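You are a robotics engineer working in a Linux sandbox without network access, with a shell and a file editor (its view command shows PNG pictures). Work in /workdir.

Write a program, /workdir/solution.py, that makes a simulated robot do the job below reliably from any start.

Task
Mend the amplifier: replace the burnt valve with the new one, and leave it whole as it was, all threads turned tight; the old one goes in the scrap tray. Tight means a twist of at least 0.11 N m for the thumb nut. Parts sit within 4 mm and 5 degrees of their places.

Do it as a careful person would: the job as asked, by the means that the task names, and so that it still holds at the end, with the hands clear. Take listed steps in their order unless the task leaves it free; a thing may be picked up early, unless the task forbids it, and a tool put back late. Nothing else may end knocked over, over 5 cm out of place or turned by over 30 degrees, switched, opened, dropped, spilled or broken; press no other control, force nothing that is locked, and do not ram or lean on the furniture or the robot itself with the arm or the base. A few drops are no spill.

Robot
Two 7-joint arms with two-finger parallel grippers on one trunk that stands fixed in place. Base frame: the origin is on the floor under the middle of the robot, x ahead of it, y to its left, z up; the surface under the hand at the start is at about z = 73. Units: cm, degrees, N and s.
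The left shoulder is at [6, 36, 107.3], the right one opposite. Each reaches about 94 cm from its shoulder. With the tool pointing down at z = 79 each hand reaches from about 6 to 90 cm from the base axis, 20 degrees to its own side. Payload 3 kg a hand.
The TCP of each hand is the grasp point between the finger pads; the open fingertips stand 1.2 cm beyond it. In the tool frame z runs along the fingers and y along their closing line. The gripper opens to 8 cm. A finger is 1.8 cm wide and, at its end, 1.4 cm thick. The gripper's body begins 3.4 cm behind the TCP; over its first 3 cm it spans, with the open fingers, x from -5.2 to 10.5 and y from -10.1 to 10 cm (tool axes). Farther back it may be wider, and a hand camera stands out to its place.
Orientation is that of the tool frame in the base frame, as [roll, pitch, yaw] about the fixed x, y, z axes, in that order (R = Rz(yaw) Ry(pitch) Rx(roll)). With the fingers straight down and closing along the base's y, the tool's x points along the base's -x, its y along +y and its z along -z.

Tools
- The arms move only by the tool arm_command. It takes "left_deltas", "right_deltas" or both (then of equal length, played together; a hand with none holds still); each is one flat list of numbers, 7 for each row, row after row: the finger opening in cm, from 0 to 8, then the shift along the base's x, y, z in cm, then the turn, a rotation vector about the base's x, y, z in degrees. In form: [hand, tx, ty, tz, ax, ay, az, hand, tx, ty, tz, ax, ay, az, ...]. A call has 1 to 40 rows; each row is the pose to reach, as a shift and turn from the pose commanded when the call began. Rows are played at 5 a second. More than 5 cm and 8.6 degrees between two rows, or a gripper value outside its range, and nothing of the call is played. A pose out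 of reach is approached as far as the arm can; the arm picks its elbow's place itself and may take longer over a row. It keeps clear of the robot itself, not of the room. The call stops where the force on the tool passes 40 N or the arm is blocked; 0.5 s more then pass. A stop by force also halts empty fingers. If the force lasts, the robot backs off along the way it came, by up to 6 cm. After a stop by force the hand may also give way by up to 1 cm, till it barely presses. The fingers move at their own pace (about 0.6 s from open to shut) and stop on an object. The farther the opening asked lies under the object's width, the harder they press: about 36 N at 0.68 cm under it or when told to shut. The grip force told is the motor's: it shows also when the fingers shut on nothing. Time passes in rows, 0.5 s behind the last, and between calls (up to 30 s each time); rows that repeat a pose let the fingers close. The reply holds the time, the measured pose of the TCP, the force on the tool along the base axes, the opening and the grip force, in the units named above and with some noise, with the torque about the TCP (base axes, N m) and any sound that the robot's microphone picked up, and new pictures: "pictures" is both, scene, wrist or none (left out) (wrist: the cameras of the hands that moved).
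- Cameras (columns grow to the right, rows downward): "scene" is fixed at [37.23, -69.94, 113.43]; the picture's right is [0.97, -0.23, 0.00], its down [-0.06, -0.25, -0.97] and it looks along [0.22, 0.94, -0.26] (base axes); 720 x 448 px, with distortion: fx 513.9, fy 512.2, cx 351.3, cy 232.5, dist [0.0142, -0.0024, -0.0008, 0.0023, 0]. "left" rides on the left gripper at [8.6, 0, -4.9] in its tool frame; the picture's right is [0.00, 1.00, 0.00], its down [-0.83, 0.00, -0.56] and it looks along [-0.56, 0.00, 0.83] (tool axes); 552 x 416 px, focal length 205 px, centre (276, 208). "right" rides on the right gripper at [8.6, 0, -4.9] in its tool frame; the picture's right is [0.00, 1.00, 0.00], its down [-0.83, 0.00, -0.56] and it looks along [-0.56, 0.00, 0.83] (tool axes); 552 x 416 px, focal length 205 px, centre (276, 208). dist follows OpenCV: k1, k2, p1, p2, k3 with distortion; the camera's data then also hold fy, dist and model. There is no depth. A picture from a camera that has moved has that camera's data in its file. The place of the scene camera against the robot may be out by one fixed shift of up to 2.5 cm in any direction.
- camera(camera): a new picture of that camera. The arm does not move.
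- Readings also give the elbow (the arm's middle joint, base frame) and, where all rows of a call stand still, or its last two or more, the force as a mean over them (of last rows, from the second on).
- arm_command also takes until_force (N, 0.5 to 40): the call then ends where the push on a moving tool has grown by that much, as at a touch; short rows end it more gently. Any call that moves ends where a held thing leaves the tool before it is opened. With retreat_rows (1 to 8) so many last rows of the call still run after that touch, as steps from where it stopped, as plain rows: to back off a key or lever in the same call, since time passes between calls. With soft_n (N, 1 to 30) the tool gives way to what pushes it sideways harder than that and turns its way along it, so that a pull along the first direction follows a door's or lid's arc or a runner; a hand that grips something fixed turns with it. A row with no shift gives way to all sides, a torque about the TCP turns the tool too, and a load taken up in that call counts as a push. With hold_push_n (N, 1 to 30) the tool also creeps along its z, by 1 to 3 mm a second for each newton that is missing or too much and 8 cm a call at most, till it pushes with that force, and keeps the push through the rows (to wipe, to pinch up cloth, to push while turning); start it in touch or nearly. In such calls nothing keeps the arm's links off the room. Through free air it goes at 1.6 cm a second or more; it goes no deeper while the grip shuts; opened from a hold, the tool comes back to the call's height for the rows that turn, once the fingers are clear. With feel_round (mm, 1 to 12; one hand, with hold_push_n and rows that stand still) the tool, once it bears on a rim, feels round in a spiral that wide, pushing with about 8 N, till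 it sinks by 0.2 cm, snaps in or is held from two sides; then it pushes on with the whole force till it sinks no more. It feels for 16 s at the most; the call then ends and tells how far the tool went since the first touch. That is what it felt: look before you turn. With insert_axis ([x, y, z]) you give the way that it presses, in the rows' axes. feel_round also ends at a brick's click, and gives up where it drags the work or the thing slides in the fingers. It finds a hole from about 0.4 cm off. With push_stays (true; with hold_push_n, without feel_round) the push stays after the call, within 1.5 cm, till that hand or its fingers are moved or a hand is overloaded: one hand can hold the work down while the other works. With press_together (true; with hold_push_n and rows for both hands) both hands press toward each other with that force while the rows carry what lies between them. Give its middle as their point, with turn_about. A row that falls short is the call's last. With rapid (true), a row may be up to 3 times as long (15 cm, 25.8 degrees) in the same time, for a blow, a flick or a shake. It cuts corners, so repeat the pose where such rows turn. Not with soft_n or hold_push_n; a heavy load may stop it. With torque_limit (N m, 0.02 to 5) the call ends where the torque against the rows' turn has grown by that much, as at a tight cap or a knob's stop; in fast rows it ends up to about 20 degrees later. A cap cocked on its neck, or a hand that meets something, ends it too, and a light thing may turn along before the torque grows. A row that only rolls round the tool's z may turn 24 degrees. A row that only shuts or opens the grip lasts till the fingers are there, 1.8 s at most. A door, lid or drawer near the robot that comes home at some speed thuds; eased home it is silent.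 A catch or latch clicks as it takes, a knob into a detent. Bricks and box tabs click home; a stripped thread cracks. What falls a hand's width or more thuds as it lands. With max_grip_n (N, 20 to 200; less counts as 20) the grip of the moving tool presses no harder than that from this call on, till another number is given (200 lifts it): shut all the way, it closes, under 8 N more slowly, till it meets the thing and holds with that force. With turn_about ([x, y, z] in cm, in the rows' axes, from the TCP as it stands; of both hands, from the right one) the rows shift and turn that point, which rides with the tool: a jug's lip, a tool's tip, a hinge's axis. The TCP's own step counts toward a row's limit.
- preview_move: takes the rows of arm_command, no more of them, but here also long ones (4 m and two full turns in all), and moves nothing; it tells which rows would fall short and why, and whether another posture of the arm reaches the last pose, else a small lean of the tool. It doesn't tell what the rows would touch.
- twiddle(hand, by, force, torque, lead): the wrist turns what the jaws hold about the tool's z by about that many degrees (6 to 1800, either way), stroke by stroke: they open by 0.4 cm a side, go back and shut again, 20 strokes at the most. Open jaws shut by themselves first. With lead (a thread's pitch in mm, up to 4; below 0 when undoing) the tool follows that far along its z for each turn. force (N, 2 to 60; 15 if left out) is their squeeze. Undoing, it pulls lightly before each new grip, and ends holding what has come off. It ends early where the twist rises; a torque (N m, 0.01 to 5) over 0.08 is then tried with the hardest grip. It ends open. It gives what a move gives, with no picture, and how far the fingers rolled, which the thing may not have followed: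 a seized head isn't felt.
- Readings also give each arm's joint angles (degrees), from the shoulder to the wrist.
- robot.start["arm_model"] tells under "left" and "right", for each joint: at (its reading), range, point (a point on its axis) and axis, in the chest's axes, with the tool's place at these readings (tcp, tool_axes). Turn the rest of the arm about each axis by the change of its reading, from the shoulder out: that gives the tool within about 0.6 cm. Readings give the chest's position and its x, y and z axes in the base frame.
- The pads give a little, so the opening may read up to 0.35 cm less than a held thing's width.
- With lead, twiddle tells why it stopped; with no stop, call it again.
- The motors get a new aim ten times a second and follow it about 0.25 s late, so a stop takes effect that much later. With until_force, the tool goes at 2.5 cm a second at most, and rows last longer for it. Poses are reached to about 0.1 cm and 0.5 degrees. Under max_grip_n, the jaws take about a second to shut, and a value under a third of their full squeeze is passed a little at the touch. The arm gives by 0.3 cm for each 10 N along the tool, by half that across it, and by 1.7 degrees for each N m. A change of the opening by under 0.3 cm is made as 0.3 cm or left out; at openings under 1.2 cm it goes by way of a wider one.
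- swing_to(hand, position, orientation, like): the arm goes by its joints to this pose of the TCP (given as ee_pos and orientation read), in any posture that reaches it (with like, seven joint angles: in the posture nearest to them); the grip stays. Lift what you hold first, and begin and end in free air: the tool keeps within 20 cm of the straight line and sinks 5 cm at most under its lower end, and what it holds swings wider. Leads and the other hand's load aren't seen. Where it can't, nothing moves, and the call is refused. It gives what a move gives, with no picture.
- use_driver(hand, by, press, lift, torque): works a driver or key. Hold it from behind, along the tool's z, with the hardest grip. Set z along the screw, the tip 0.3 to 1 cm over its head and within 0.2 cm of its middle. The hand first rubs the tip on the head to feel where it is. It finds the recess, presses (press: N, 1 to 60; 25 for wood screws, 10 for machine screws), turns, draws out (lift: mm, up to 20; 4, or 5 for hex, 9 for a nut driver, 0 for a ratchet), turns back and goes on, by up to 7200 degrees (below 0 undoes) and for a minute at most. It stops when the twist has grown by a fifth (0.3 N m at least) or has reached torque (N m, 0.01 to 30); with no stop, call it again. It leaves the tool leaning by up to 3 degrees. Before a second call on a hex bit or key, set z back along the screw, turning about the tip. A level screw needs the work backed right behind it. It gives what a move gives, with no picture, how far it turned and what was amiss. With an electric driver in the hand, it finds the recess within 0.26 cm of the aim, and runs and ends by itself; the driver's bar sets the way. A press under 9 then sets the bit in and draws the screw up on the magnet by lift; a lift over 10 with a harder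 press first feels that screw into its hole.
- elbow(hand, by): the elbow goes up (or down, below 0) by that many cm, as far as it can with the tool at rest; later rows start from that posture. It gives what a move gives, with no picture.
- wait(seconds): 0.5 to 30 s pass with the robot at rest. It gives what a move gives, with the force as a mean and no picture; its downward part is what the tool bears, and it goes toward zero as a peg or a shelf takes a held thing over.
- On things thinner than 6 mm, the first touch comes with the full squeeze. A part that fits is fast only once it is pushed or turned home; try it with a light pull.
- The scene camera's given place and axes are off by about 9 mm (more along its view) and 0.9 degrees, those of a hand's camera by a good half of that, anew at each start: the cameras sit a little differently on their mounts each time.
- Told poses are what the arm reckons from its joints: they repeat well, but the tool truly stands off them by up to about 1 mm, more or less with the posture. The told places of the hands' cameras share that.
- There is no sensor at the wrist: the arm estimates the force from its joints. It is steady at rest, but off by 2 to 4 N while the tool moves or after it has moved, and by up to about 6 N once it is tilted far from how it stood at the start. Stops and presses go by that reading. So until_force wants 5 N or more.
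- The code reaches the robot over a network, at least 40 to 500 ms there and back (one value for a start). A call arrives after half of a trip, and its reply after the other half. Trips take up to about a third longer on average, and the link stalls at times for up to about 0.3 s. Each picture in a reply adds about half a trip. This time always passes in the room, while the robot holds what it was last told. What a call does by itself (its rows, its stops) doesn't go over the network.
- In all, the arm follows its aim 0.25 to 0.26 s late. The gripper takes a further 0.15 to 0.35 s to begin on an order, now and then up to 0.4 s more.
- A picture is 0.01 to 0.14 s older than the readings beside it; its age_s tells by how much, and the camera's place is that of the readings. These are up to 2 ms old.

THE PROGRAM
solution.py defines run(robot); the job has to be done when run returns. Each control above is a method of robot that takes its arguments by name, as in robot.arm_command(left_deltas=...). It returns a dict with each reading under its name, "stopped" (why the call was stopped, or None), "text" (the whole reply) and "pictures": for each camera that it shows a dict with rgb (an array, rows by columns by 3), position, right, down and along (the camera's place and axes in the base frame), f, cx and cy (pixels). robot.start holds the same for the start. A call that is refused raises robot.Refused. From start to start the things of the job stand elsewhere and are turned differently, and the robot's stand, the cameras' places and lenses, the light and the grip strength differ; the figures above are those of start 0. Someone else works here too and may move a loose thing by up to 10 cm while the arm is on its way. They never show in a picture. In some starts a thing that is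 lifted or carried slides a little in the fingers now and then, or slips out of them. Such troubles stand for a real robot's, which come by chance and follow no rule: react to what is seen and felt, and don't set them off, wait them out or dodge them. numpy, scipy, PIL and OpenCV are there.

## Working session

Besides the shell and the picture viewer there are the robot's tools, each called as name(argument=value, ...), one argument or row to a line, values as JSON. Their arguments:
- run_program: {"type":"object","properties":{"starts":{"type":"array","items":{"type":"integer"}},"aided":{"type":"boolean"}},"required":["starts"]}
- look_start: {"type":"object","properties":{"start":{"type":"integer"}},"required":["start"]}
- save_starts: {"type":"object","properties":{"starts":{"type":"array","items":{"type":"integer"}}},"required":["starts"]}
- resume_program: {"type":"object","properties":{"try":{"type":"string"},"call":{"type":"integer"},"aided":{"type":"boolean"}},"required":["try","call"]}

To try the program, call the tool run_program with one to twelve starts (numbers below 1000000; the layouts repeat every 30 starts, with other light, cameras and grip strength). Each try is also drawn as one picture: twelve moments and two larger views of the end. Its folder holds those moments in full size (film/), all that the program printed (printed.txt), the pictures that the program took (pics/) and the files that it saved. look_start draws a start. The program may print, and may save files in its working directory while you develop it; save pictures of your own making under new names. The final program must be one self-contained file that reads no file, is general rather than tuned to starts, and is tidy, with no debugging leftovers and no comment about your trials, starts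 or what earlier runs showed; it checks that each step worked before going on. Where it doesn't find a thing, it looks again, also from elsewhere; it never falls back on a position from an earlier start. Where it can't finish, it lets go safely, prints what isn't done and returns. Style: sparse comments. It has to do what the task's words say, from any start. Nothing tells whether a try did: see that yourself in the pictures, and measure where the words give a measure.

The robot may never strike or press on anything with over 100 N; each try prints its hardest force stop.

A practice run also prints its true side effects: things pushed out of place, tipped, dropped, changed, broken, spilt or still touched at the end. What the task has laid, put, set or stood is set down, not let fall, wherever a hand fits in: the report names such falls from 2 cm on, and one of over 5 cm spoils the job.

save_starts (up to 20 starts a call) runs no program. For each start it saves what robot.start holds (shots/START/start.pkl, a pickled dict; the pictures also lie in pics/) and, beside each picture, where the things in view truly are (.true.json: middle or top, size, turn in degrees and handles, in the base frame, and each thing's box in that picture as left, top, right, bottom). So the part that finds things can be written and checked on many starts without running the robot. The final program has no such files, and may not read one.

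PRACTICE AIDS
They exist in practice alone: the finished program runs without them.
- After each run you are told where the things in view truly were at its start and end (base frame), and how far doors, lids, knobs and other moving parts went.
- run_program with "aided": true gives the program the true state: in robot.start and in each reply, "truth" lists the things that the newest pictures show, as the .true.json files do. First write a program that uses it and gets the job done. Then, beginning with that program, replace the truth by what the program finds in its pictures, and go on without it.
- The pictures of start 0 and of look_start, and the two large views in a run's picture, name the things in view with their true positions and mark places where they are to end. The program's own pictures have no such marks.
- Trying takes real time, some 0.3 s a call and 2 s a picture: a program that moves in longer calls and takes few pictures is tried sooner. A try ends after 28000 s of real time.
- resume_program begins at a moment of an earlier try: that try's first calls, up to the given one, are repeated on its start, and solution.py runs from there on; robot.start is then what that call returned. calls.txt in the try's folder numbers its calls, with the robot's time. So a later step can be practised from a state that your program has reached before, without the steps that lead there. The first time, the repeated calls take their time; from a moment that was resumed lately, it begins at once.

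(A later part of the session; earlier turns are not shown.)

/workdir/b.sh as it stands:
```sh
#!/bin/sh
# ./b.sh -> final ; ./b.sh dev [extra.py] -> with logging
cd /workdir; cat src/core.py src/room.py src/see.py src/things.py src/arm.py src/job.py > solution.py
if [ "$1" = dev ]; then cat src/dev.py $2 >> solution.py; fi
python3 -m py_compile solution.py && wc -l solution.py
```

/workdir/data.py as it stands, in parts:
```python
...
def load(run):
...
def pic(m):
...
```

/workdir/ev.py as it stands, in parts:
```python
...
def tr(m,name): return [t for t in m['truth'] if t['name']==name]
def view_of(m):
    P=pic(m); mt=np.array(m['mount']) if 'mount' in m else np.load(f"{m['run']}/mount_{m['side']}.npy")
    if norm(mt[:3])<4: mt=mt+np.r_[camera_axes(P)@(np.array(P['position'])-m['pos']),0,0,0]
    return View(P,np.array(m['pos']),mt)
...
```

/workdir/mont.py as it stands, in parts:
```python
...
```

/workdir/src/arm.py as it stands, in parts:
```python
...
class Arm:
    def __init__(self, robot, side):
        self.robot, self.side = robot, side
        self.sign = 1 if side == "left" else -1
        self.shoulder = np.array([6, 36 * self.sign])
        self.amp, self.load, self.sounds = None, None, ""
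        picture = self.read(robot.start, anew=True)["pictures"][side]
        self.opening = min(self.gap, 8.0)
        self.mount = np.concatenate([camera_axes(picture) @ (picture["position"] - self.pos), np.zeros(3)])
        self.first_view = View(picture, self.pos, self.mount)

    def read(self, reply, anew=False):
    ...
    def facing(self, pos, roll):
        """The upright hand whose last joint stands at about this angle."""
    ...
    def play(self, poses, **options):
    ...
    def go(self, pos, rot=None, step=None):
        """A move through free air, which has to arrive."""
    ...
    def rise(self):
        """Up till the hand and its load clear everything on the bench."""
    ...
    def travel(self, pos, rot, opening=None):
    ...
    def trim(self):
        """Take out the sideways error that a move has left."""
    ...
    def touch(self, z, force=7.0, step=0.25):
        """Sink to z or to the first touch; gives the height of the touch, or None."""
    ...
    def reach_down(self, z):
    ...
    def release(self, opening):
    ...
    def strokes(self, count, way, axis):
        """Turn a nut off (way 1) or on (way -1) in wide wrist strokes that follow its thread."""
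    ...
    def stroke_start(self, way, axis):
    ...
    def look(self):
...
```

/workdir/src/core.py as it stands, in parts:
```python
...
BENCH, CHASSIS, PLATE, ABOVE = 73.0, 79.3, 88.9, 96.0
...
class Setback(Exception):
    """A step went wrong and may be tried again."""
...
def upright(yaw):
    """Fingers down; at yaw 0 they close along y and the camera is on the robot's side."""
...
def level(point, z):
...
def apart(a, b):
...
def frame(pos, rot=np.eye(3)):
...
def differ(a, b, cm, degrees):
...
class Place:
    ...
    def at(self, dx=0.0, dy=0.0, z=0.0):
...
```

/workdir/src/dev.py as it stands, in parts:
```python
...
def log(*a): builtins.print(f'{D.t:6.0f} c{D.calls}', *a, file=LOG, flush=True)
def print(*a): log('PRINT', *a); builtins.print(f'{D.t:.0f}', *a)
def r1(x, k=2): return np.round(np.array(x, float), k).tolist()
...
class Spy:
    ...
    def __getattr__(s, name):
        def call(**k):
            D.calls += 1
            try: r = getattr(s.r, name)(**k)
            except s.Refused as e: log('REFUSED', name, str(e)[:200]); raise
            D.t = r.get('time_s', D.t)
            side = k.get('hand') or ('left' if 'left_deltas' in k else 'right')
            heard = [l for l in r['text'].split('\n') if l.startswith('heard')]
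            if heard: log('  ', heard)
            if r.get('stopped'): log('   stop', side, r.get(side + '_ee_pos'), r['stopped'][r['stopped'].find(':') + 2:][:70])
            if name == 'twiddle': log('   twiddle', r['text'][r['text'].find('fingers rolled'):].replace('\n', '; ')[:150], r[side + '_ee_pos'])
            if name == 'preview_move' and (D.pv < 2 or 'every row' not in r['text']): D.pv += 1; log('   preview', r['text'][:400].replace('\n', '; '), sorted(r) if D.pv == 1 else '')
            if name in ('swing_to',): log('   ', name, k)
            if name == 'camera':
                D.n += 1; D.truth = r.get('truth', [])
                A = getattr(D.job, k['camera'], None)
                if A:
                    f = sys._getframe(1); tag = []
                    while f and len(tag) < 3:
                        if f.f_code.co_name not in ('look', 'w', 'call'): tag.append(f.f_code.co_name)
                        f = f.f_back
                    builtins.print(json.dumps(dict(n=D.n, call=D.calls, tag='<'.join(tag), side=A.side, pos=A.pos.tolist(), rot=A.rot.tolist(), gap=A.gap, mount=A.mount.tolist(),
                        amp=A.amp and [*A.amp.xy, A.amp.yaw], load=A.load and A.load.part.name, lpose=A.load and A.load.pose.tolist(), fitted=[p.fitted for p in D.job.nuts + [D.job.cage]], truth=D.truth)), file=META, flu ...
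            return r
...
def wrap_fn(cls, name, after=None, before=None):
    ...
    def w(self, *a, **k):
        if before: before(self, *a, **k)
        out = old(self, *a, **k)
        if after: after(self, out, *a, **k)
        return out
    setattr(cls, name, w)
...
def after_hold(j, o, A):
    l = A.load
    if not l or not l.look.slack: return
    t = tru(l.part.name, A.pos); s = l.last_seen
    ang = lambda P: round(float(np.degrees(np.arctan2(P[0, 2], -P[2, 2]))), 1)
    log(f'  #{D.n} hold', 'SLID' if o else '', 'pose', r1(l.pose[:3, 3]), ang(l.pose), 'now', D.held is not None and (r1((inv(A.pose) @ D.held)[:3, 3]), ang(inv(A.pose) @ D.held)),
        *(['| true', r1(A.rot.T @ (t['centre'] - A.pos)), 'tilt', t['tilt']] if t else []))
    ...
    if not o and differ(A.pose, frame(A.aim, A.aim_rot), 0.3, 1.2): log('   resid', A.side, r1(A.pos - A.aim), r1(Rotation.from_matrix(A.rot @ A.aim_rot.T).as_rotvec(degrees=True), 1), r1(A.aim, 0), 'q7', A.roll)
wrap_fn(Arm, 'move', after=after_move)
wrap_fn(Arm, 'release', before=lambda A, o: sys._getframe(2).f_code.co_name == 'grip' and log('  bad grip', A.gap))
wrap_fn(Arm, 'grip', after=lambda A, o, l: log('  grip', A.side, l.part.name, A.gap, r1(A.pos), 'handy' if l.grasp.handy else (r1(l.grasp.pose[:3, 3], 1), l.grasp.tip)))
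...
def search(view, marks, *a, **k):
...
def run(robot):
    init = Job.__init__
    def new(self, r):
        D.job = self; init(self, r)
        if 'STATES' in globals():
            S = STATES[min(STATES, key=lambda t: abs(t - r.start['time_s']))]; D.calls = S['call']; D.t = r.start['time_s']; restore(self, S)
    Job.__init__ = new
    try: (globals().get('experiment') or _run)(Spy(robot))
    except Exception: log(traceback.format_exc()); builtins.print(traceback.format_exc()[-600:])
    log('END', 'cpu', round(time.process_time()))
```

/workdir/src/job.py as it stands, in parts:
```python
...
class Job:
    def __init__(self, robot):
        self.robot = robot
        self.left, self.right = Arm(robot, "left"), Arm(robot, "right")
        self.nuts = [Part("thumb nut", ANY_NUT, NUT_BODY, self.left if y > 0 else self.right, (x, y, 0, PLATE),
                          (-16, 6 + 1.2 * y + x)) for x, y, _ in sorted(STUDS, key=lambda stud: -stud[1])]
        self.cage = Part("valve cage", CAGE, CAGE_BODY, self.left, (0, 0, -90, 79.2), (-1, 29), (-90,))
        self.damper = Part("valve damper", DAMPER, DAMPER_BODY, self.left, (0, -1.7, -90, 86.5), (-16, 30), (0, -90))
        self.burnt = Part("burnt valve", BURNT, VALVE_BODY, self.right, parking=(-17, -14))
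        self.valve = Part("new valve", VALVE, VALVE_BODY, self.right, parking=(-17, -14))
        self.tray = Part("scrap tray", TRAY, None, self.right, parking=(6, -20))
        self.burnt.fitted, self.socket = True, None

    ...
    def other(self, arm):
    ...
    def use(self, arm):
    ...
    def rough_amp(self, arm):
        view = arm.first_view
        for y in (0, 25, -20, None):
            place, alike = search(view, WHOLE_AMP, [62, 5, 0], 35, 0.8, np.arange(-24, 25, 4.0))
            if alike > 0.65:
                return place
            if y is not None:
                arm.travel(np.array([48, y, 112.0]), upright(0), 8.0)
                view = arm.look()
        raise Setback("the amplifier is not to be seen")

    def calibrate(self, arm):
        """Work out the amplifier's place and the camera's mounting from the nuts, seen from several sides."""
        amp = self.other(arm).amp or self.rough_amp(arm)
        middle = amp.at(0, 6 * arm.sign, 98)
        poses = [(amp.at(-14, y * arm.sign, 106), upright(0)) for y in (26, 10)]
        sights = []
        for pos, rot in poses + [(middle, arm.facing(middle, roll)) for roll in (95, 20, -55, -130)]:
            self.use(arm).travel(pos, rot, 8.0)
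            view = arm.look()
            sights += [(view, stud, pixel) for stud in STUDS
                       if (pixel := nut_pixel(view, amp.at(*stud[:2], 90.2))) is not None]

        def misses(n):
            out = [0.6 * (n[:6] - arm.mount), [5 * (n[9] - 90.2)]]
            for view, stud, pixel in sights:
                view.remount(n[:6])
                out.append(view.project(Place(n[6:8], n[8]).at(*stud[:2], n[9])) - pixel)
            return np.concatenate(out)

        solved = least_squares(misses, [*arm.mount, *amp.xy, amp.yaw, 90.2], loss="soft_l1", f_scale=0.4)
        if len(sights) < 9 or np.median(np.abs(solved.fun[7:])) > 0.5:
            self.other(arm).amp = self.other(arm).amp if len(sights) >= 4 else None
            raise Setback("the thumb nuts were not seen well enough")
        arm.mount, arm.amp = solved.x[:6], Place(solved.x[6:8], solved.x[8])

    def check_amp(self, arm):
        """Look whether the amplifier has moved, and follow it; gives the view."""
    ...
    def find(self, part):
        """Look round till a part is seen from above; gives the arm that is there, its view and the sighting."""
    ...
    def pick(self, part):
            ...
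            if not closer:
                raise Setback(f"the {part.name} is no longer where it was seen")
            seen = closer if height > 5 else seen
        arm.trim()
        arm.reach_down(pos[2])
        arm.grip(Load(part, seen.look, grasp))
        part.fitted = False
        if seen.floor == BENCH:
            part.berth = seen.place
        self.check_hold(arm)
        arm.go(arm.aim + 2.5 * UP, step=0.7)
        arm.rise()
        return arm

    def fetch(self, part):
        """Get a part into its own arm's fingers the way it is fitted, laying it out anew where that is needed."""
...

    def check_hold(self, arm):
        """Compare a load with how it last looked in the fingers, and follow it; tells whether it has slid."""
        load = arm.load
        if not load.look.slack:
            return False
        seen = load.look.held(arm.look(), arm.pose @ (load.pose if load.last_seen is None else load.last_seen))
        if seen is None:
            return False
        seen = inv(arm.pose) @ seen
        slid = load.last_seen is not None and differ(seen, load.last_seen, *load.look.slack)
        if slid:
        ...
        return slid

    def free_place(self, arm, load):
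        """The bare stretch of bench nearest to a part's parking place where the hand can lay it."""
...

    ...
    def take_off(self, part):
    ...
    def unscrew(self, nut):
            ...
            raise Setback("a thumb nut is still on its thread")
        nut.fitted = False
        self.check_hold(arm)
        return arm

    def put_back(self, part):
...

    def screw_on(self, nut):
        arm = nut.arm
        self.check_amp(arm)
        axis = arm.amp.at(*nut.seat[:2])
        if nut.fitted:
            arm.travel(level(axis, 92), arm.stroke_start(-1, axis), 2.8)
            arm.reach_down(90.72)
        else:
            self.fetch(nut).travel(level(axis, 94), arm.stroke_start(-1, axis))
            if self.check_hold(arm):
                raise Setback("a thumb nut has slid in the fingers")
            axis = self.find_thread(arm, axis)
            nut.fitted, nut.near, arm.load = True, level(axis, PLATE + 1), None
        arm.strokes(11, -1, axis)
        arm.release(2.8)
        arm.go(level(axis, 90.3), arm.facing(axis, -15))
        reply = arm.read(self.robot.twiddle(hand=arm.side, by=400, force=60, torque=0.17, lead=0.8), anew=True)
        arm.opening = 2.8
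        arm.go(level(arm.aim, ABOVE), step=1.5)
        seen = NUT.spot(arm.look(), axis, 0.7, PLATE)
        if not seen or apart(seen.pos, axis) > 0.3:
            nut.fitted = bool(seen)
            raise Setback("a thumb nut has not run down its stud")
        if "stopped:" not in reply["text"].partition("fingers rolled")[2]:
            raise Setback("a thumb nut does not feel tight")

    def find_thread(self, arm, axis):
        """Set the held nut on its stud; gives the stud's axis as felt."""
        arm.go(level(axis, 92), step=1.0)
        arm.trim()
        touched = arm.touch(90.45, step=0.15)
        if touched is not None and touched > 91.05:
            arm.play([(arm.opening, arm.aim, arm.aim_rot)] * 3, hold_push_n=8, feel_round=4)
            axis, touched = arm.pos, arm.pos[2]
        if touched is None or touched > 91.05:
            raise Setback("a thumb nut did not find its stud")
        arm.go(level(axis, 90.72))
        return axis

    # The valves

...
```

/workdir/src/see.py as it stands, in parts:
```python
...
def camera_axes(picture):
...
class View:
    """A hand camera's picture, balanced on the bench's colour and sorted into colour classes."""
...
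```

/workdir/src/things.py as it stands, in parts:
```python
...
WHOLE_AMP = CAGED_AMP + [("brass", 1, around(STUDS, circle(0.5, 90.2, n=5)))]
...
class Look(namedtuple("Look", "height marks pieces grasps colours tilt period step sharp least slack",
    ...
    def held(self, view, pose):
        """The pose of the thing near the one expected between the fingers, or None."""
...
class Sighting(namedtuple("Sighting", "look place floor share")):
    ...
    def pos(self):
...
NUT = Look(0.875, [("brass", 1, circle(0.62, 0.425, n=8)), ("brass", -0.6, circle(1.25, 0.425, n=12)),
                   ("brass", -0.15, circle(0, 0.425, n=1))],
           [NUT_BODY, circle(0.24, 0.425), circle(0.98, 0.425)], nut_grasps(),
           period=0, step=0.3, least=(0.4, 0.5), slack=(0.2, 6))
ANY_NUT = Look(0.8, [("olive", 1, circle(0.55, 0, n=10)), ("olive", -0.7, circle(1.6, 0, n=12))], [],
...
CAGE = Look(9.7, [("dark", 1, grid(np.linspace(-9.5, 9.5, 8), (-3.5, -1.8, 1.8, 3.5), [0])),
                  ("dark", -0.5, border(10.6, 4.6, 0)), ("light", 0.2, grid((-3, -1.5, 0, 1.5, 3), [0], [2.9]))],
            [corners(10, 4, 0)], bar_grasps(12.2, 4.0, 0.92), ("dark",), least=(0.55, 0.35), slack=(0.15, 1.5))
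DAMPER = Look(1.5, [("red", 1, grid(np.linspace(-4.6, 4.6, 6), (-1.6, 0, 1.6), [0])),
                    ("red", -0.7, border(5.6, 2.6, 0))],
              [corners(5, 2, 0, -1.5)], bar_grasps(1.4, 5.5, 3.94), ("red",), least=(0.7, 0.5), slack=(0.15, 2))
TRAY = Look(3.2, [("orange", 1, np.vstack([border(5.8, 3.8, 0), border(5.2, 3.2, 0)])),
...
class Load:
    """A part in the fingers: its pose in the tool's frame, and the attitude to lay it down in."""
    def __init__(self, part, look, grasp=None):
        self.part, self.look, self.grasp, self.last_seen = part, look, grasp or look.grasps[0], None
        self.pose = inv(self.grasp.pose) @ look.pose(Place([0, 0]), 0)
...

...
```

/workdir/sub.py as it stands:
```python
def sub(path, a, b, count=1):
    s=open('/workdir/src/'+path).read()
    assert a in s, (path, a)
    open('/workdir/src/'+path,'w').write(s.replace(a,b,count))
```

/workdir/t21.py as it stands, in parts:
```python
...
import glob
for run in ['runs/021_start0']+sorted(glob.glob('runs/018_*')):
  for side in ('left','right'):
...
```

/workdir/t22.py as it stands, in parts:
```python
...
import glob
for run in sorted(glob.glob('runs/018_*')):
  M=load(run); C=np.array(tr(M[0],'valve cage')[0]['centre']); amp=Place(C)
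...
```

```bash
cd /workdir && cat > t23.py <<'E'
from ev import *
import glob
LK={'thumb nut':NUT,'valve cage':CAGE,'valve damper':DAMPER}
for run in ['runs/021_start0']+sorted(glob.glob('runs/018_*')):
  M=load(run); lever={}
  for side in ('left','right'):
      lever[side]=np.mean([camera_axes(P:=json.load(open(m['file'].replace('.png','.json'))))@(np.array(P['position'])-m['pos']-[0.02,-0.09,0]) for m in M if m['side']==side],0)
  out=[]
  for m in M:
    if not m['tag'].startswith('check_hold'): continue
    v=View(pic(m),np.array(m['pos']),np.array(m['mount'])+np.r_[lever[m['side']],0,0,0])
    L=LK[m['load']]; H=frame(m['pos'],m['rot']); P0=Load(None,L).pose
    s=L.held(v,H@P0)
    t=min(tr(m,m['load']) or [None],key=lambda t:t and apart(t['centre'],m['pos']))
    if s is None: print(run[5:],m['n'],'None'); continue
    d=inv(H)@s
    out.append(f"{m['n']}{m['side'][0]} {m['load'][-3:]} {(d[:3,3]-P0[:3,3]).round(2)} {np.degrees(np.arctan2(d[0,2],-d[2,2])):.1f}"+(f" true {(H[:3,:3].T@(np.array(t['centre'])-m['pos'])).round(2)}" if t else ''))
  print(run,*out[:22],sep='\n ')
E
python3 t23.py
```

```text
runs/021_start0
 17l per [-0.01 -0.01  0.04] -0.0 true [0.07 0.04 0.63]
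 18l per [-0.02  0.02  0.05] 0.5 true [0.15 0.   0.63]
 28l age [0.06 0.01 0.06] 0.0 true [ 0.12 -0.05  5.93]
 29l age [0.06 0.02 0.07] -0.0 true [ 0.07 -0.05  5.84]
 37l nut [-0.05 -0.02  0.03] 1.1 true [0.13 0.03 0.69]
 38l nut [ 0.02 -0.02 -0.  ] 0.3 true [ 0.15 -0.02  0.78]
 48l nut [ 0.14 -0.01 -0.04] 0.1 true [ 0.21 -0.03  0.71]
 49l nut [ 0.11 -0.02 -0.01] 0.3 true [ 0.16 -0.05  0.69]
 59r nut [-0.28 -0.01  0.09] 1.4 true [-0.1   0.03  0.73]
 60r nut [-0.18 -0.01  0.03] 1.1 true [-0.07  0.    0.75]
 61r nut [-0.19 -0.    0.04] 1.6 true [-0.08 -0.01  0.74]
 69r nut [-0.17 -0.01  0.1 ] 1.0 true [-0.01  0.02  0.79]
 70r nut [-0.08 -0.01  0.04] 0.8 true [-0.06  0.01  0.84]
 78r nut [-0.2  -0.01  0.  ] 1.0 true [-0.12  0.03  0.66]
 79r nut [-0.06  0.   -0.08] 1.5 true [-0.08 -0.02  0.67]
 80r nut [-0.15 -0.01 -0.03] 1.1 true [-0.04  0.    0.75]
 88r nut [-0.3  -0.01  0.09] 1.9 true [-0.11  0.02  0.71]
 89r nut [-0.09 -0.   -0.03] 1.9 true [-0.06 -0.03  0.78]
 90r nut [-0.16 -0.01  0.01] 2.1 true [-0.05 -0.07  0.7 ]
 98r nut [-0.22 -0.01  0.09] 1.2 true [ 0.04 -0.01  0.74]
 99r nut [ 0.01  0.01 -0.04] 1.3 true [ 0.01 -0.01  0.77]
 100r nut [-0.02  0.   -0.03] 1.5 true [-0.09 -0.03  0.81]
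runs/018_start0
 15r nut [ 0.13  0.01 -0.05] 1.4 true [ 0.04 -0.02  0.77]
 16r nut [ 0.12  0.01 -0.04] 1.2 true [ 0.04 -0.02  0.77]
 20r nut [ 0.04 -0.   -0.03] 1.9 true [0.05 0.03 0.7 ]
 21r nut [ 0.08 -0.   -0.05] 1.8 true [0.05 0.03 0.7 ]
 25l nut [-0.03 -0.    0.01] 1.4 true [0.04 0.   0.82]
 26l nut [-0.04 -0.01  0.02] 1.5 true [0.04 0.   0.82]
 30l nut [-0.03 -0.01  0.06] 0.9 true [ 0.04 -0.01  0.79]
 31l nut [-0.02 -0.    0.05] 0.9 true [ 0.04 -0.01  0.79]
 38l age [ 0.11  0.08 -0.13] -0.5 true [ 0.16 -0.02  5.94]
 39l age [0.15 0.03 0.08] -0.0 true [0.14 0.05 5.87]
 44l per [0.05 0.01 0.  ] 0.5 true [0.12 0.05 0.61]
 45l per [0.05 0.02 0.01] 0.3 true [ 0.11 -0.02  0.63]
runs/018_start1
 15r nut [ 0.25  0.01 -0.08] 1.4 true [ 0.25 -0.09  0.73]
 16r nut [ 0.26  0.01 -0.09] 1.6 true [ 0.25 -0.09  0.73]
 20r nut [ 0.15  0.01 -0.06] 1.3 true [ 0.19 -0.09  0.79]
 21r nut [ 0.13  0.01 -0.05] 1.4 true [ 0.09 -0.08  0.79]
 25l nut [0.01 0.   0.02] 0.9 true [-0.04  0.02  0.77]
 26l nut [-0.    0.    0.02] 1.0 true [-0.04  0.02  0.77]
 30l nut [-0.01 -0.   -0.01] 1.5 true [ 0.03 -0.01  0.78]
 31l nut [ 0.03  0.01 -0.03] 1.2 true [ 0.03 -0.01  0.78]
 38l age [ 0.02 -0.07  0.03] -0.8 true [0.05 0.03 5.93]
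 39l age [0.05 0.03 0.08] 0.1 true [0.11 0.01 5.94]
 44l per [-0.04 -0.    0.07] 0.4 true [0.05 0.03 0.62]
 45l per [-0.04  0.    0.06] 0.4 true [0.04 0.05 0.62]
runs/018_start10
 15r nut [ 0.08 -0.03 -0.01] 1.2 true [0.06 0.01 0.76]
 16r nut [ 0.07 -0.02  0.  ] 1.2 true [0.06 0.01 0.76]
 20r nut [ 0.11 -0.02  0.05] 1.2 true [ 0.12 -0.    0.77]
 21r nut [ 0.12 -0.02  0.05] 1.2 true [ 0.13 -0.    0.87]
 25l nut [-0.17  0.01  0.07] 0.6 true [-0.02  0.    0.82]
 26l nut [-0.16  0.01  0.06] 0.5 true [-0.02  0.    0.82]
 30l nut [-0.06  0.01  0.03] 0.5 true [ 0.04 -0.    0.81]
 31l nut [-0.04  0.01  0.02] 0.3 true [ 0.04 -0.    0.81]
 38l age [0.01 0.06 0.08] 0.1 true [0.04 0.03 5.93]
 39l age [0.   0.07 0.08] 0.0 true [-0.03  0.    5.93]
 44l per [ 0.02  0.02 -0.02] 0.4 true [ 0.13 -0.07  0.59]
 45l per [ 0.01  0.04 -0.02] 0.7 true [ 0.09 -0.05  0.59]
runs/018_start19
 15r nut [ 0.08  0.01 -0.03] 1.9 true [0.04 0.01 0.76]
 16r nut [ 0.1   0.01 -0.04] 1.7 true [0.04 0.01 0.76]
 20r nut [ 0.1   0.01 -0.02] 0.8 true [ 0.07 -0.03  0.84]
 21r nut [ 0.11  0.01 -0.02] 0.9 true [ 0.07 -0.03  0.84]
 28r nut [-0.16 -0.01  0.03] 1.9 true [-0.09 -0.01  0.69]
 29r nut [ 0.05  0.   -0.09] 0.7 true [-0.06  0.03  0.65]
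 33l nut [-0.06 -0.01  0.09] 0.4 true [0.01 0.04 0.89]
 34l nut [-0.05 -0.02  0.08] 0.3 true [0.01 0.04 0.89]
 38l nut [-0.   -0.03  0.04] 0.2 true [ 0.02 -0.04  0.83]
 39l nut [ 0.01 -0.03  0.04] 0.3 true [ 0.02 -0.04  0.83]
 46l age [ 0.09 -0.04  0.09] 0.0 true [-0.04 -0.05  5.93]
 50l age [0.07 0.01 0.05] 0.0 true [ 0.01 -0.01  5.89]
 51l age [0.07 0.01 0.03] 0.1 true [-0.02 -0.06  5.8 ]
 56l per [-0.   -0.01  0.01] 0.0 true [-0.05 -0.07  0.6 ]
 57l per [-0.02 -0.01  0.04] 0.1 true [-0.06 -0.03  0.59]
```

```bash
cd /workdir && python3 - <<'E'
from sub import sub
s=open('src/job.py').read()
a=s.index('    def check_hold(self, arm):'); b=s.index('    def free_place(self, arm, load):')
s=s[:a]+'''    def check_hold(self, arm):
        """Look whether the load has slid in the fingers, and follow it; tells whether it has."""
        load = arm.load
        seen = load.look.held(arm.look(), arm.pose @ load.pose) if load.look.slack else None
        slid = seen is not None and differ(seen, arm.pose @ load.pose, *load.look.slack)
        if slid:
            load.pose = inv(arm.pose) @ seen
        return slid

'''+s[b:]
a=s.index('    def screw_on(self, nut):'); b=s.index('    # The valves')
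s=s[:a]+'''    def screw_on(self, nut):
        arm = nut.arm
        self.check_amp(arm)
        axis = arm.amp.at(*nut.seat[:2])
        if nut.fitted:
            arm.travel(level(axis, 92), arm.stroke_start(-1, axis), 2.8)
            arm.reach_down(90.72)
        else:
            self.set_on_stud(self.fetch(nut), axis)
        arm.strokes(11, -1, axis)
        arm.release(2.8)
        arm.go(level(axis, 90.3), arm.facing(axis, -15))
        reply = arm.read(self.robot.twiddle(hand=arm.side, by=400, force=60, torque=0.17, lead=0.8), anew=True)
        arm.release(2.8)
        arm.go(level(axis, 92.4), step=1.5)
        arm.release(0.0)
        touched = arm.touch(90.9, step=0.2)
        arm.rise()
        if touched is None or touched < 91.25:
            nut.fitted = False
            raise Setback("a thumb nut is not on its stud")
        if touched > 91.65:
            self.take_off(nut)
            raise Setback("a thumb nut has not run down its stud")
        if "stopped:" not in reply["text"].partition("fingers rolled")[2]:
            raise Setback("a thumb nut does not feel tight")

    def set_on_stud(self, arm, axis):
        nut = arm.load.part
        arm.travel(level(axis, 94), arm.stroke_start(-1, axis))
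        if self.check_hold(arm):
            raise Setback("a thumb nut has slid in the fingers")
        arm.go(level(axis, 92), step=1.0)
        arm.trim()
        touched = arm.touch(90.45, step=0.15)
        if touched is not None and touched > 91.05:
            arm.play([(arm.opening, arm.aim, arm.aim_rot)] * 3, hold_push_n=8, feel_round=5)
            touched = arm.pos[2]
        if touched is None or touched > 91.05:
            raise Setback("a thumb nut did not find its stud")
        arm.release(2.8)
        nut.fitted, nut.near = True, level(axis, PLATE + 1)
        arm.go(level(axis, 90.72))

'''+s[b:]
open('src/job.py','w').write(s)
sub('job.py','''            part.berth = seen.place
        self.check_hold(arm)
''','''            part.berth = seen.place
''')
sub('job.py','''        nut.fitted = False
        self.check_hold(arm)
        return arm
''','''        nut.fitted = False
        return arm
''')
sub('things.py','''        self.part, self.look, self.grasp, self.last_seen = part, look, grasp or look.grasps[0], None''','''        self.part, self.look, self.grasp = part, look, grasp or look.grasps[0]''')
sub('things.py','slack=(0.2, 6)','slack=(0.35, 7)')
sub('things.py','slack=(0.15, 1.5)','slack=(0.25, 1.5)')
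sub('things.py','slack=(0.15, 2)','slack=(0.2, 2)')
sub('dev.py','''; s = l.last_seen''','')
sub('job.py','''        amp = self.other(arm).amp or self.rough_amp(arm)
''','''        amp = self.rough_amp(arm)
''')
sub('job.py','''            self.other(arm).amp = self.other(arm).amp if len(sights) >= 4 else None
''','')
sub('job.py','''        view = arm.first_view
        for y in (0, 25, -20, None):
            place, alike = search(view, WHOLE_AMP, [62, 5, 0], 35, 0.8, np.arange(-24, 25, 4.0))
            if alike > 0.65:
                return place
            if y is not None:
                arm.travel(np.array([48, y, 112.0]), upright(0), 8.0)
                view = arm.look()
        raise Setback("the amplifier is not to be seen")
''','''        for y in (15, -5, 35, -25):
            self.use(arm).travel(np.array([50, y * arm.sign, 110.0]), upright(0), 8.0)
            place, alike = search(arm.look(), WHOLE_AMP, [62, 5, 0], 35, 0.8, np.arange(-24, 25, 4.0))
            if alike > 0.65:
                return place
        raise Setback("the amplifier is not to be seen")
''')
sub('arm.py','''        self.first_view = View(picture, self.pos, self.mount)
''','')
E
grep -h rough_amp runs/01[678]_*/log.txt; ls shots | tr '\n' ' '
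```

```text
     0 c0   #0 rough_amp [-2.21, 3.01] 0.6 alike 0.91
     0 c0   #0 rough_amp [1.98, 14.21] 0.6 alike 0.89
     0 c0   #0 rough_amp [-3.2, 3.62] 1.3 alike 0.91
     0 c0   #0 rough_amp [-3.2, 4.32] 0.0 alike 0.88
     0 c0   #0 rough_amp [-3.07, 2.27] 0.3 alike 0.8
     0 c0   #0 rough_amp [-3.87, 2.69] 0.0 alike 0.61
     3 c2   #1 rough_amp [-4.32, 3.52] 0.0 alike 0.78
     0 c0   #0 rough_amp [-3.04, 13.15] -0.8 alike 0.65
     0 c0   #0 rough_amp [-2.75, 3.07] 0.6 alike 0.82
     0 c0   #0 rough_amp [-2.21, 3.01] 0.6 alike 0.91
     0 c0   #0 rough_amp [1.98, 14.21] 0.6 alike 0.89
     0 c0   #0 rough_amp [7.52, -5.79] 0.0 alike 0.91
     0 c0   #0 rough_amp [-2.4, -5.41] -0.6 alike 0.91
0 1 10 11 12 13 14 15 16 17 18 19 2 20 21 22 23 24 25 26 27 28 29 3 4 5 6 7 8 9 
```

```bash
cd /workdir && python3 - <<'E'
from sub import sub
sub('job.py','''        for y in (15, -5, 35, -25):
            self.use(arm).travel(np.array([50, y * arm.sign, 110.0]), upright(0), 8.0)''','''        for y in (9, -8, 26):
            self.use(arm).travel(np.array([52, y, 110.0]), upright(0), 8.0)''')
sub('dev.py','''wrap_fn(Arm, 'move', after=after_move)''','''wrap_fn(Arm, 'move', after=after_move)
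wrap_fn(Arm, 'touch', after=lambda A, o, z, **k: o is None and sys._getframe(2).f_code.co_name not in ('reach_down', 'unscrew') and log('   no touch', r1(A.pos)))''')
sub('dev.py',"""r['stopped'][r['stopped'].find(':') + 2:][:70])""","""r['stopped'][r['stopped'].find(':') + 2:][:70].replace('the force on the tool changed by as much as was asked; the commanded p', 'touch'))""")
E
./b.sh dev
```

```text
1443 solution.py
```

run_program(
  starts=[1,19,10,25,3,27],
  aided=true,
)

```text
start 1: the program ran to its end; ended at 116 s after 50 calls; force stops 0; side effects: va nut3 is still touched; picture: runs/022_start1/film.png
truly, at the start (base frame, cm): valve cage middle [63.6, 19.0, 85.5], turned -90.0 degrees; valve middle [63.6, 20.2, 83.3], turned -90.0 degrees; valve middle [47.7, -4.8, 74.6], turned 177.0 degrees; thumb nut middle [60.8, 27.8, 89.5], turned -90.0 degrees; thumb nut middle [66.4, 27.8, 89.5], turned -90.0 degrees; thumb nut middle [60.8, 10.2, 89.5], turned -90.0 degrees; thumb nut middle [66.4, 10.2, 89.5], turned -90.0 degrees; burnt valve middle [63.6, 14.4, 83.3], turned -90.0 degrees; scrap top [73.3, -4.0, 73.4], turned -90.0 degrees; valve holder middle [60.3, -2.5, 73.9], turned -90.0 degrees
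truly, at the end (base frame, cm): valve cage middle [63.6, 19.0, 85.5], turned -90.0 degrees; valve middle [63.6, 20.2, 83.3], turned -90.0 degrees; valve middle [47.7, -4.8, 74.6], turned 177.0 degrees; thumb nut middle [60.8, 27.8, 89.5], turned -90.0 degrees; thumb nut middle [66.4, 27.8, 89.5], turned -90.0 degrees; thumb nut middle [60.8, 10.2, 89.5], turned -90.0 degrees; thumb nut middle [66.5, 10.1, 91.6], turned -82.0 degrees; burnt valve middle [63.6, 14.4, 83.3], turned -90.0 degrees; scrap top [73.3, -4.0, 73.4], turned -90.0 degrees; valve amp middle [66.1, 19.0, 81.4], turned -90.0 degrees; valve holder middle [60.3, -2.5, 73.9], turned -90.0 degrees; scrap tray middle [73.3, -4.0, 74.6], turned -90.0 degrees; covered pickup middle [61.8, -17.3, 74.2], turned -94.0 degrees; leaflet middle [92.8, 28.5, 86.3], turned -84.0 degrees; tailpiece middle [76.3, -18.0, 73.7], turned -93.0 degrees; open-coil pickup middle [61.8, -24.5, 74.2], turned -87.0 degrees
f, *a, **k)
  File "solution.py", line 822, in attempt
    step(*what)
    ~~~~^^^^^^^
  File "solution.py", line 1076, in take_off
    self.put_aside(self.unscrew(part) if part.fitted and part in self.nuts else self.pick(part))
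                   ~~~~~~~~~~~~^^^^^^
  File "solution.py", line 1090, in unscrew
    if arm.touch(arm.aim[2] + 1.5, 8.0, 0.3) is not None:
       ~~~~~~~~~^^^^^^^^^^^^^^^^^^^^^^^^^^^^
  File "solution.py", line 1381, in w
    if after: after(self, out, *a, **k)
              ~~~~~^^^^^^^^^^^^^^^^^^^^
TypeError: <lambda>() takes 3 positional arguments but 5 were given

start 19: the program ran to its end; ended at 118 s after 50 calls; force stops 0; side effects: va nut3 is still touched; picture: runs/022_start19/film.png
truly, at the start (base frame, cm): valve cage middle [58.6, -1.0, 85.5], turned -90.0 degrees; valve middle [58.6, 0.2, 83.3], turned -90.0 degrees; valve middle [66.2, -23.6, 74.5], turned 61.0 degrees; thumb nut middle [55.8, 7.8, 89.5], turned -90.0 degrees; thumb nut middle [61.4, 7.8, 89.5], turned -90.0 degrees; thumb nut middle [55.8, -9.8, 89.5], turned -90.0 degrees; thumb nut middle [61.4, -9.8, 89.5], turned -90.0 degrees; burnt valve middle [58.6, -5.6, 83.3], turned -90.0 degrees; scrap top [46.2, -11.8, 73.4], turned 89.0 degrees; valve holder middle [61.1, -27.2, 73.9], turned -109.0 degrees; covered pickup middle [56.8, -37.3, 74.2], turned -94.0 degrees; open-coil pickup middle [56.8, -44.5, 74.2], turned -87.0 degrees; valve amp middle [61.2, -1.0, 81.4], turned -90.0 degrees; tailpiece middle [71.3, -38.0, 73.7], turned -93.0 degrees
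truly, at the end (base frame, cm): valve cage middle [58.6, -1.0, 85.5], turned -90.0 degrees; valve middle [58.6, 0.2, 83.3], turned -90.0 degrees; valve middle [66.2, -23.6, 74.5], turned 61.0 degrees; thumb nut middle [55.8, 7.8, 89.5], turned -90.0 degrees; thumb nut middle [61.4, 7.8, 89.5], turned -90.0 degrees; thumb nut middle [55.8, -9.8, 89.5], turned -90.0 degrees; thumb nut middle [61.4, -9.8, 91.6], turned -82.0 degrees; burnt valve middle [58.6, -5.6, 83.3], turned -90.0 degrees; scrap top [46.2, -11.8, 73.4], turned 89.0 degrees; valve amp middle [61.1, -1.0, 81.4], turned -90.0 degrees; scrap tray middle [46.2, -11.8, 74.6], turned 89.0 degrees; valve holder middle [61.1, -27.2, 73.9], turned -109.0 degrees; leaflet middle [86.5, -1.0, 86.3], turned -87.0 degrees; covered pickup middle [56.8, -37.3, 74.2], turned -94.0 degrees; saddle box middle [52.1, 45.0, 73.8], turned -94.0 degrees; tailpiece middle [71.3, -38.0, 73.7], turned -93.0 degrees
truly, parts that move: brown parts box right side turns from 90 (shut) to 0 (open) degrees: 0 at the start, 0 to 0 on the way, 0 at the end; brown parts box right back ear turns from 90 (shut) to 0 (open) degrees: 0 at the start, 0 to 0 on the way, 0 at the end
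f, *a, **k)
  File "solution.py", line 822, in attempt
    step(*what)
    ~~~~^^^^^^^
  File "solution.py", line 1076, in take_off
    self.put_aside(self.unscrew(part) if part.fitted and part in self.nuts else self.pick(part))
                   ~~~~~~~~~~~~^^^^^^
  File "solution.py", line 1090, in unscrew
    if arm.touch(arm.aim[2] + 1.5, 8.0, 0.3) is not None:
       ~~~~~~~~~^^^^^^^^^^^^^^^^^^^^^^^^^^^^
  File "solution.py", line 1381, in w
    if after: after(self, out, *a, **k)
              ~~~~~^^^^^^^^^^^^^^^^^^^^
TypeError: <lambda>() takes 3 positional arguments but 5 were given

start 10: the program ran to its end; ended at 116 s after 49 calls; force stops 0; side effects: va nut3 is still touched; picture: runs/022_start10/film.png
truly, at the start (base frame, cm): valve damper middle [68.6, -2.7, 87.3], turned -90.0 degrees; valve cage middle [68.6, -1.0, 85.5], turned -90.0 degrees; valve middle [68.6, 0.2, 83.3], turned -90.0 degrees; valve middle [58.6, -19.1, 74.5], turned -177.0 degrees; thumb nut middle [65.8, 7.8, 89.5], turned -90.0 degrees; thumb nut middle [71.4, 7.8, 89.5], turned -90.0 degrees; thumb nut middle [65.8, -9.8, 89.5], turned -90.0 degrees; thumb nut middle [71.4, -9.8, 89.5], turned -90.0 degrees; burnt valve middle [68.6, -5.6, 83.3], turned -90.0 degrees; scrap top [78.3, -24.0, 73.4], turned -90.0 degrees; valve holder middle [65.3, -22.5, 73.9], turned -90.0 degrees; valve amp middle [71.2, -1.0, 81.4], turned -90.0 degrees
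truly, at the end (base frame, cm): valve damper middle [68.6, -2.7, 87.3], turned -90.0 degrees; valve cage middle [68.6, -1.0, 85.5], turned -90.0 degrees; valve middle [68.6, 0.2, 83.3], turned -90.0 degrees; valve middle [58.6, -19.1, 74.5], turned -177.0 degrees; thumb nut middle [65.8, 7.8, 89.5], turned -90.0 degrees; thumb nut middle [71.4, 7.8, 89.5], turned -90.0 degrees; thumb nut middle [65.8, -9.8, 89.5], turned -90.0 degrees; thumb nut middle [71.4, -9.8, 91.5], turned -76.0 degrees; burnt valve middle [68.6, -5.6, 83.3], turned -90.0 degrees; scrap top [78.3, -24.0, 73.4], turned -90.0 degrees; valve amp middle [71.1, -1.0, 81.4], turned -90.0 degrees; valve holder middle [65.3, -22.5, 73.9], turned -90.0 degrees; scrap tray middle [78.3, -24.0, 74.6], turned -90.0 degrees; covered pickup middle [66.8, -37.3, 74.2], turned -94.0 degrees; leaflet middle [98.4, 8.3, 86.3], turned -104.0 degrees; tailpiece middle [81.3, -38.0, 73.7], turned -93.0 degrees
truly, parts that move: brown parts box right front ear turns from 90 (shut) to 0 (open) degrees: -0 at the start, -0 to -0 on the way, -0 at the end; brown parts box right side turns from 90 (shut) to 0 (open) degrees: 0 at the start, 0 to 0 on the way, 0 at the end
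f, *a, **k)
  File "solution.py", line 822, in attempt
    step(*what)
    ~~~~^^^^^^^
  File "solution.py", line 1076, in take_off
    self.put_aside(self.unscrew(part) if part.fitted and part in self.nuts else self.pick(part))
                   ~~~~~~~~~~~~^^^^^^
  File "solution.py", line 1090, in unscrew
    if arm.touch(arm.aim[2] + 1.5, 8.0, 0.3) is not None:
       ~~~~~~~~~^^^^^^^^^^^^^^^^^^^^^^^^^^^^
  File "solution.py", line 1381, in w
    if after: after(self, out, *a, **k)
              ~~~~~^^^^^^^^^^^^^^^^^^^^
TypeError: <lambda>() takes 3 positional arguments but 5 were given

start 25: the program ran to its end; ended at 119 s after 49 calls; force stops 0; side effects: va nut3 is still touched; picture: runs/022_start25/film.png
truly, at the start (base frame, cm): valve cage middle [58.6, 4.0, 85.5], turned -90.0 degrees; valve middle [58.6, 5.2, 83.3], turned -90.0 degrees; valve middle [60.1, -12.7, 74.5], turned -153.0 degrees; thumb nut middle [55.8, 12.8, 89.5], turned -90.0 degrees; thumb nut middle [61.4, 12.8, 89.5], turned -90.0 degrees; thumb nut middle [55.8, -4.8, 89.5], turned -90.0 degrees; thumb nut middle [61.4, -4.8, 89.5], turned -90.0 degrees; burnt valve middle [58.6, -0.6, 83.3], turned -90.0 degrees; scrap top [68.3, -19.0, 73.4], turned -90.0 degrees; covered pickup middle [56.8, -32.3, 74.2], turned -94.0 degrees; valve holder middle [55.3, -17.5, 73.9], turned -90.0 degrees; open-coil pickup middle [56.8, -39.5, 74.2], turned -87.0 degrees; scrap tray middle [68.3, -19.0, 74.6], turned -90.0 degrees; tailpiece middle [71.3, -33.0, 73.7], turned -93.0 degrees; guitar bridge middle [70.8, -39.5, 73.6], turned -86.0 degrees; valve amp middle [61.2, 4.0, 81.4], turned -90.0 degrees
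truly, at the end (base frame, cm): valve cage middle [58.6, 4.0, 85.5], turned -90.0 degrees; valve middle [58.6, 5.2, 83.3], turned -90.0 degrees; valve middle [60.1, -12.7, 74.5], turned -153.0 degrees; thumb nut middle [55.8, 12.8, 89.5], turned -90.0 degrees; thumb nut middle [61.4, 12.8, 89.5], turned -90.0 degrees; thumb nut middle [55.8, -4.8, 89.5], turned -90.0 degrees; thumb nut middle [61.4, -4.8, 91.2], turned -77.0 degrees; burnt valve middle [58.6, -0.6, 83.3], turned -90.0 degrees; scrap top [68.3, -19.0, 73.4], turned -90.0 degrees; valve amp middle [61.1, 4.0, 81.4], turned -90.0 degrees; valve holder middle [55.3, -17.5, 73.9], turned -90.0 degrees; scrap tray middle [68.3, -19.0, 74.6], turned -90.0 degrees; covered pickup middle [56.8, -32.3, 74.2], turned -94.0 degrees; leaflet middle [89.8, 10.9, 86.3], turned -81.0 degrees; saddle box middle [52.1, 50.0, 73.8], turned -94.0 degrees; tailpiece middle [71.3, -33.0, 73.7], turned -93.0 degrees
truly, parts that move: brown parts box right side turns from 90 (shut) to 0 (open) degrees: 0 at the start, 0 to 0 on the way, 0 at the end; brown parts box right back ear turns from 90 (shut) to 0 (open) degrees: 0 at the start, 0 to 0 on the way, 0 at the end
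f, *a, **k)
  File "solution.py", line 822, in attempt
    step(*what)
    ~~~~^^^^^^^
  File "solution.py", line 1076, in take_off
    self.put_aside(self.unscrew(part) if part.fitted and part in self.nuts else self.pick(part))
                   ~~~~~~~~~~~~^^^^^^
  File "solution.py", line 1090, in unscrew
    if arm.touch(arm.aim[2] + 1.5, 8.0, 0.3) is not None:
       ~~~~~~~~~^^^^^^^^^^^^^^^^^^^^^^^^^^^^
  File "solution.py", line 1381, in w
    if after: after(self, out, *a, **k)
              ~~~~~^^^^^^^^^^^^^^^^^^^^
TypeError: <lambda>() takes 3 positional arguments but 5 were given

start 3: the program ran to its end; ended at 118 s after 49 calls; force stops 0; side effects: va nut3 is still touched; picture: runs/022_start3/film.png
truly, at the start (base frame, cm): valve cage middle [58.6, 9.0, 85.5], turned -90.0 degrees; valve middle [58.6, 10.2, 83.3], turned -90.0 degrees; valve middle [38.2, -0.2, 74.5], turned 176.0 degrees; thumb nut middle [55.8, 17.8, 89.5], turned -90.0 degrees; thumb nut middle [61.4, 17.8, 89.5], turned -90.0 degrees; thumb nut middle [55.8, 0.2, 89.5], turned -90.0 degrees; thumb nut middle [61.4, 0.2, 89.5], turned -90.0 degrees; burnt valve middle [58.6, 4.4, 83.3], turned -90.0 degrees; scrap top [68.3, -14.0, 73.4], turned -90.0 degrees; covered pickup middle [56.8, -27.3, 74.2], turned -94.0 degrees; valve holder middle [55.3, -12.5, 73.9], turned -90.0 degrees; scrap tray middle [68.3, -14.0, 74.6], turned -90.0 degrees; open-coil pickup middle [56.8, -34.5, 74.2], turned -87.0 degrees; tailpiece middle [71.3, -28.0, 73.7], turned -93.0 degrees; valve amp middle [61.1, 9.0, 81.4], turned -90.0 degrees; guitar bridge middle [70.8, -34.5, 73.6], turned -86.0 degrees
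truly, at the end (base frame, cm): valve cage middle [58.6, 9.0, 85.5], turned -90.0 degrees; valve middle [58.6, 10.2, 83.3], turned -90.0 degrees; valve middle [38.2, -0.2, 74.5], turned 176.0 degrees; thumb nut middle [55.8, 17.8, 89.5], turned -90.0 degrees; thumb nut middle [61.4, 17.8, 89.5], turned -90.0 degrees; thumb nut middle [55.8, 0.2, 89.5], turned -90.0 degrees; thumb nut middle [61.4, 0.2, 91.5], turned -91.0 degrees; burnt valve middle [58.6, 4.4, 83.3], turned -90.0 degrees; scrap top [68.3, -14.0, 73.4], turned -90.0 degrees; valve amp middle [61.1, 9.0, 81.4], turned -90.0 degrees; valve holder middle [55.3, -12.5, 73.9], turned -90.0 degrees; scrap tray middle [68.3, -14.0, 74.6], turned -90.0 degrees; leaflet middle [90.0, 2.3, 86.3], turned -84.0 degrees; covered pickup middle [56.8, -27.3, 74.2], turned -94.0 degrees; tailpiece middle [71.3, -28.0, 73.7], turned -93.0 degrees; open-coil pickup middle [56.8, -34.5, 74.2], turned -87.0 degrees
truly, parts that move: brown parts box right side turns from 90 (shut) to 0 (open) degrees: 0 at the start, 0 to 0 on the way, 0 at the end
f, *a, **k)
  File "solution.py", line 822, in attempt
    step(*what)
    ~~~~^^^^^^^
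  File "solution.py", line 1076, in take_off
    self.put_aside(self.unscrew(part) if part.fitted and part in self.nuts else self.pick(part))
                   ~~~~~~~~~~~~^^^^^^
  File "solution.py", line 1090, in unscrew
    if arm.touch(arm.aim[2] + 1.5, 8.0, 0.3) is not None:
       ~~~~~~~~~^^^^^^^^^^^^^^^^^^^^^^^^^^^^
  File "solution.py", line 1381, in w
    if after: after(self, out, *a, **k)
              ~~~~~^^^^^^^^^^^^^^^^^^^^
TypeError: <lambda>() takes 3 positional arguments but 5 were given

start 27: the program ran to its end; ended at 118 s after 49 calls; force stops 0; side effects: va nut3 is still touched; picture: runs/022_start27/film.png
truly, at the start (base frame, cm): valve cage middle [58.6, -1.0, 85.5], turned -90.0 degrees; valve middle [58.6, 0.2, 83.3], turned -90.0 degrees; valve middle [46.1, -22.4, 74.5], turned 168.0 degrees; thumb nut middle [55.8, 7.8, 89.5], turned -90.0 degrees; thumb nut middle [61.4, 7.8, 89.5], turned -90.0 degrees; thumb nut middle [55.8, -9.8, 89.5], turned -90.0 degrees; thumb nut middle [61.4, -9.8, 89.5], turned -90.0 degrees; burnt valve middle [58.6, -5.6, 83.3], turned -90.0 degrees; scrap top [65.6, -23.0, 73.4], turned -107.0 degrees; valve holder middle [55.3, -22.5, 73.9], turned -90.0 degrees; covered pickup middle [56.8, -37.3, 74.2], turned -94.0 degrees; scrap tray middle [65.6, -23.0, 74.6], turned -107.0 degrees; open-coil pickup middle [56.8, -44.5, 74.2], turned -87.0 degrees; valve amp middle [61.2, -1.0, 81.4], turned -90.0 degrees; tailpiece middle [71.3, -38.0, 73.7], turned -93.0 degrees; guitar bridge middle [70.8, -44.5, 73.6], turned -86.0 degrees
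truly, at the end (base frame, cm): valve cage middle [58.6, -1.0, 85.5], turned -90.0 degrees; valve middle [58.6, 0.2, 83.3], turned -90.0 degrees; valve middle [46.1, -22.4, 74.5], turned 168.0 degrees; thumb nut middle [55.8, 7.8, 89.5], turned -90.0 degrees; thumb nut middle [61.4, 7.8, 89.5], turned -90.0 degrees; thumb nut middle [55.8, -9.8, 89.5], turned -90.0 degrees; thumb nut middle [61.4, -9.8, 91.5], turned -82.0 degrees; burnt valve middle [58.6, -5.6, 83.3], turned -90.0 degrees; scrap top [65.6, -23.0, 73.4], turned -107.0 degrees; valve amp middle [61.1, -1.0, 81.4], turned -90.0 degrees; scrap tray middle [65.6, -23.0, 74.6], turned -107.0 degrees; valve holder middle [55.3, -22.5, 73.9], turned -90.0 degrees; leaflet middle [86.9, 8.4, 86.3], turned -90.0 degrees; covered pickup middle [56.8, -37.3, 74.2], turned -94.0 degrees; saddle box middle [52.1, 45.0, 73.8], turned -94.0 degrees; tailpiece middle [71.3, -38.0, 73.7], turned -93.0 degrees
truly, parts that move: brown parts box right side turns from 90 (shut) to 0 (open) degrees: 0 at the start, 0 to 0 on the way, 0 at the end; brown parts box right back ear turns from 90 (shut) to 0 (open) degrees: 0 at the start, 0 to 0 on the way, 0 at the end
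f, *a, **k)
  File "solution.py", line 822, in attempt
    step(*what)
    ~~~~^^^^^^^
  File "solution.py", line 1076, in take_off
    self.put_aside(self.unscrew(part) if part.fitted and part in self.nuts else self.pick(part))
                   ~~~~~~~~~~~~^^^^^^
  File "solution.py", line 1090, in unscrew
    if arm.touch(arm.aim[2] + 1.5, 8.0, 0.3) is not None:
       ~~~~~~~~~^^^^^^^^^^^^^^^^^^^^^^^^^^^^
  File "solution.py", line 1381, in w
    if after: after(self, out, *a, **k)
              ~~~~~^^^^^^^^^^^^^^^^^^^^
TypeError: <lambda>() takes 3 positional arguments but 5 were given
```

```bash
cd /workdir && python3 - <<'E'
from sub import sub
sub('dev.py','''        if before: before(self, *a, **k)
        out = old(self, *a, **k)
        if after: after(self, out, *a, **k)
''','''        try: before and before(self, *a, **k)
        except Exception as e: log('LOGBUG', name, repr(e))
        out = old(self, *a, **k)
        try: after and after(self, out, *a, **k)
        except Exception as e: log('LOGBUG', name, repr(e))
''')
sub('dev.py','lambda A, o, z, **k: o is None','lambda A, o, *a, **k: o is None')
sub('dev.py',"builtins.print(traceback.format_exc()[-600:])","builtins.print(traceback.format_exc()[-150:])")
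E
./b.sh dev; grep -h "rough_amp\|mount" runs/022_*/log.txt
```

```text
1445 solution.py
     5 c3   #1 rough_amp [1.6, 13.73] 0.6 alike 0.88
    18 c15   mount [0.09, -4.3, -9.36, -0.27, 0.15, -0.18] amp [63.6, 18.99, 0.06] [63.6, 19.0, 85.5]
    26 c18   #8 rough_amp [1.92, 13.73] 0.0 alike 0.88
    38 c30   mount [0.11, -4.45, -8.61, 0.32, -0.05, 0.52] amp [63.49, 18.97, 0.21] [63.6, 19.0, 85.5]
     4 c3   #1 rough_amp [7.39, -5.79] 0.0 alike 0.92
    16 c15   mount [-0.22, -4.95, -8.8, -0.1, 0.02, 0.06] amp [68.66, -0.99, 0.06] [68.6, -1.0, 85.5]
    25 c18   #8 rough_amp [7.2, -6.08] 0.0 alike 0.9
    38 c30   mount [0.22, -4.59, -9.39, -0.17, 0.05, -0.18] amp [68.6, -0.95, -0.06] [68.6, -1.0, 85.5]
     4 c3   #1 rough_amp [-2.4, -5.6] -0.6 alike 0.91
    16 c15   mount [-0.32, -4.81, -9.32, -0.09, 0.23, 0.13] amp [58.65, -0.92, -0.02] [58.6, -1.0, 85.5]
    25 c18   #8 rough_amp [-3.52, -6.75] 0.6 alike 0.91
    38 c30   mount [0.41, -3.95, -7.77, -0.21, -0.12, -0.41] amp [58.58, -0.99, 0.05] [58.6, -1.0, 85.5]
     4 c3   #1 rough_amp [-2.59, -0.74] 0.0 alike 0.84
    17 c15   mount [-0.25, -4.36, -8.19, -0.81, 0.22, 0.03] amp [58.64, 3.91, -0.05] [58.6, 4.0, 85.5]
    26 c18   #8 rough_amp [-2.88, -0.61] 0.0 alike 0.86
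    40 c30   mount [-0.65, -4.29, -8.48, -0.1, -0.1, -0.02] amp [58.61, 3.97, 0.02] [58.6, 4.0, 85.5]
     3 c3   #1 rough_amp [-3.49, -5.79] -0.6 alike 0.91
    16 c15   mount [0.12, -4.19, -8.11, 0.14, 0.69, -0.11] amp [58.62, -0.97, -0.02] [58.6, -1.0, 85.5]
    25 c18   #8 rough_amp [-2.88, -5.92] -0.6 alike 0.91
    38 c30   mount [-0.08, -4.5, -9.28, -0.18, -0.3, 0.04] amp [58.58, -0.95, 0.1] [58.6, -1.0, 85.5]
     4 c3   #1 rough_amp [-3.01, 3.74] 0.0 alike 0.88
    17 c15   mount [0.06, -4.68, -9.21, 0.24, 0.03, -0.06] amp [58.59, 9.04, 0.02] [58.6, 9.0, 85.5]
    26 c18   #8 rough_amp [-3.58, 3.39] -0.6 alike 0.8
    39 c30   mount [0.61, -4.27, -7.18, -0.29, -0.12, 0.12] amp [58.64, 9.03, -0.06] [58.6, 9.0, 85.5]
```

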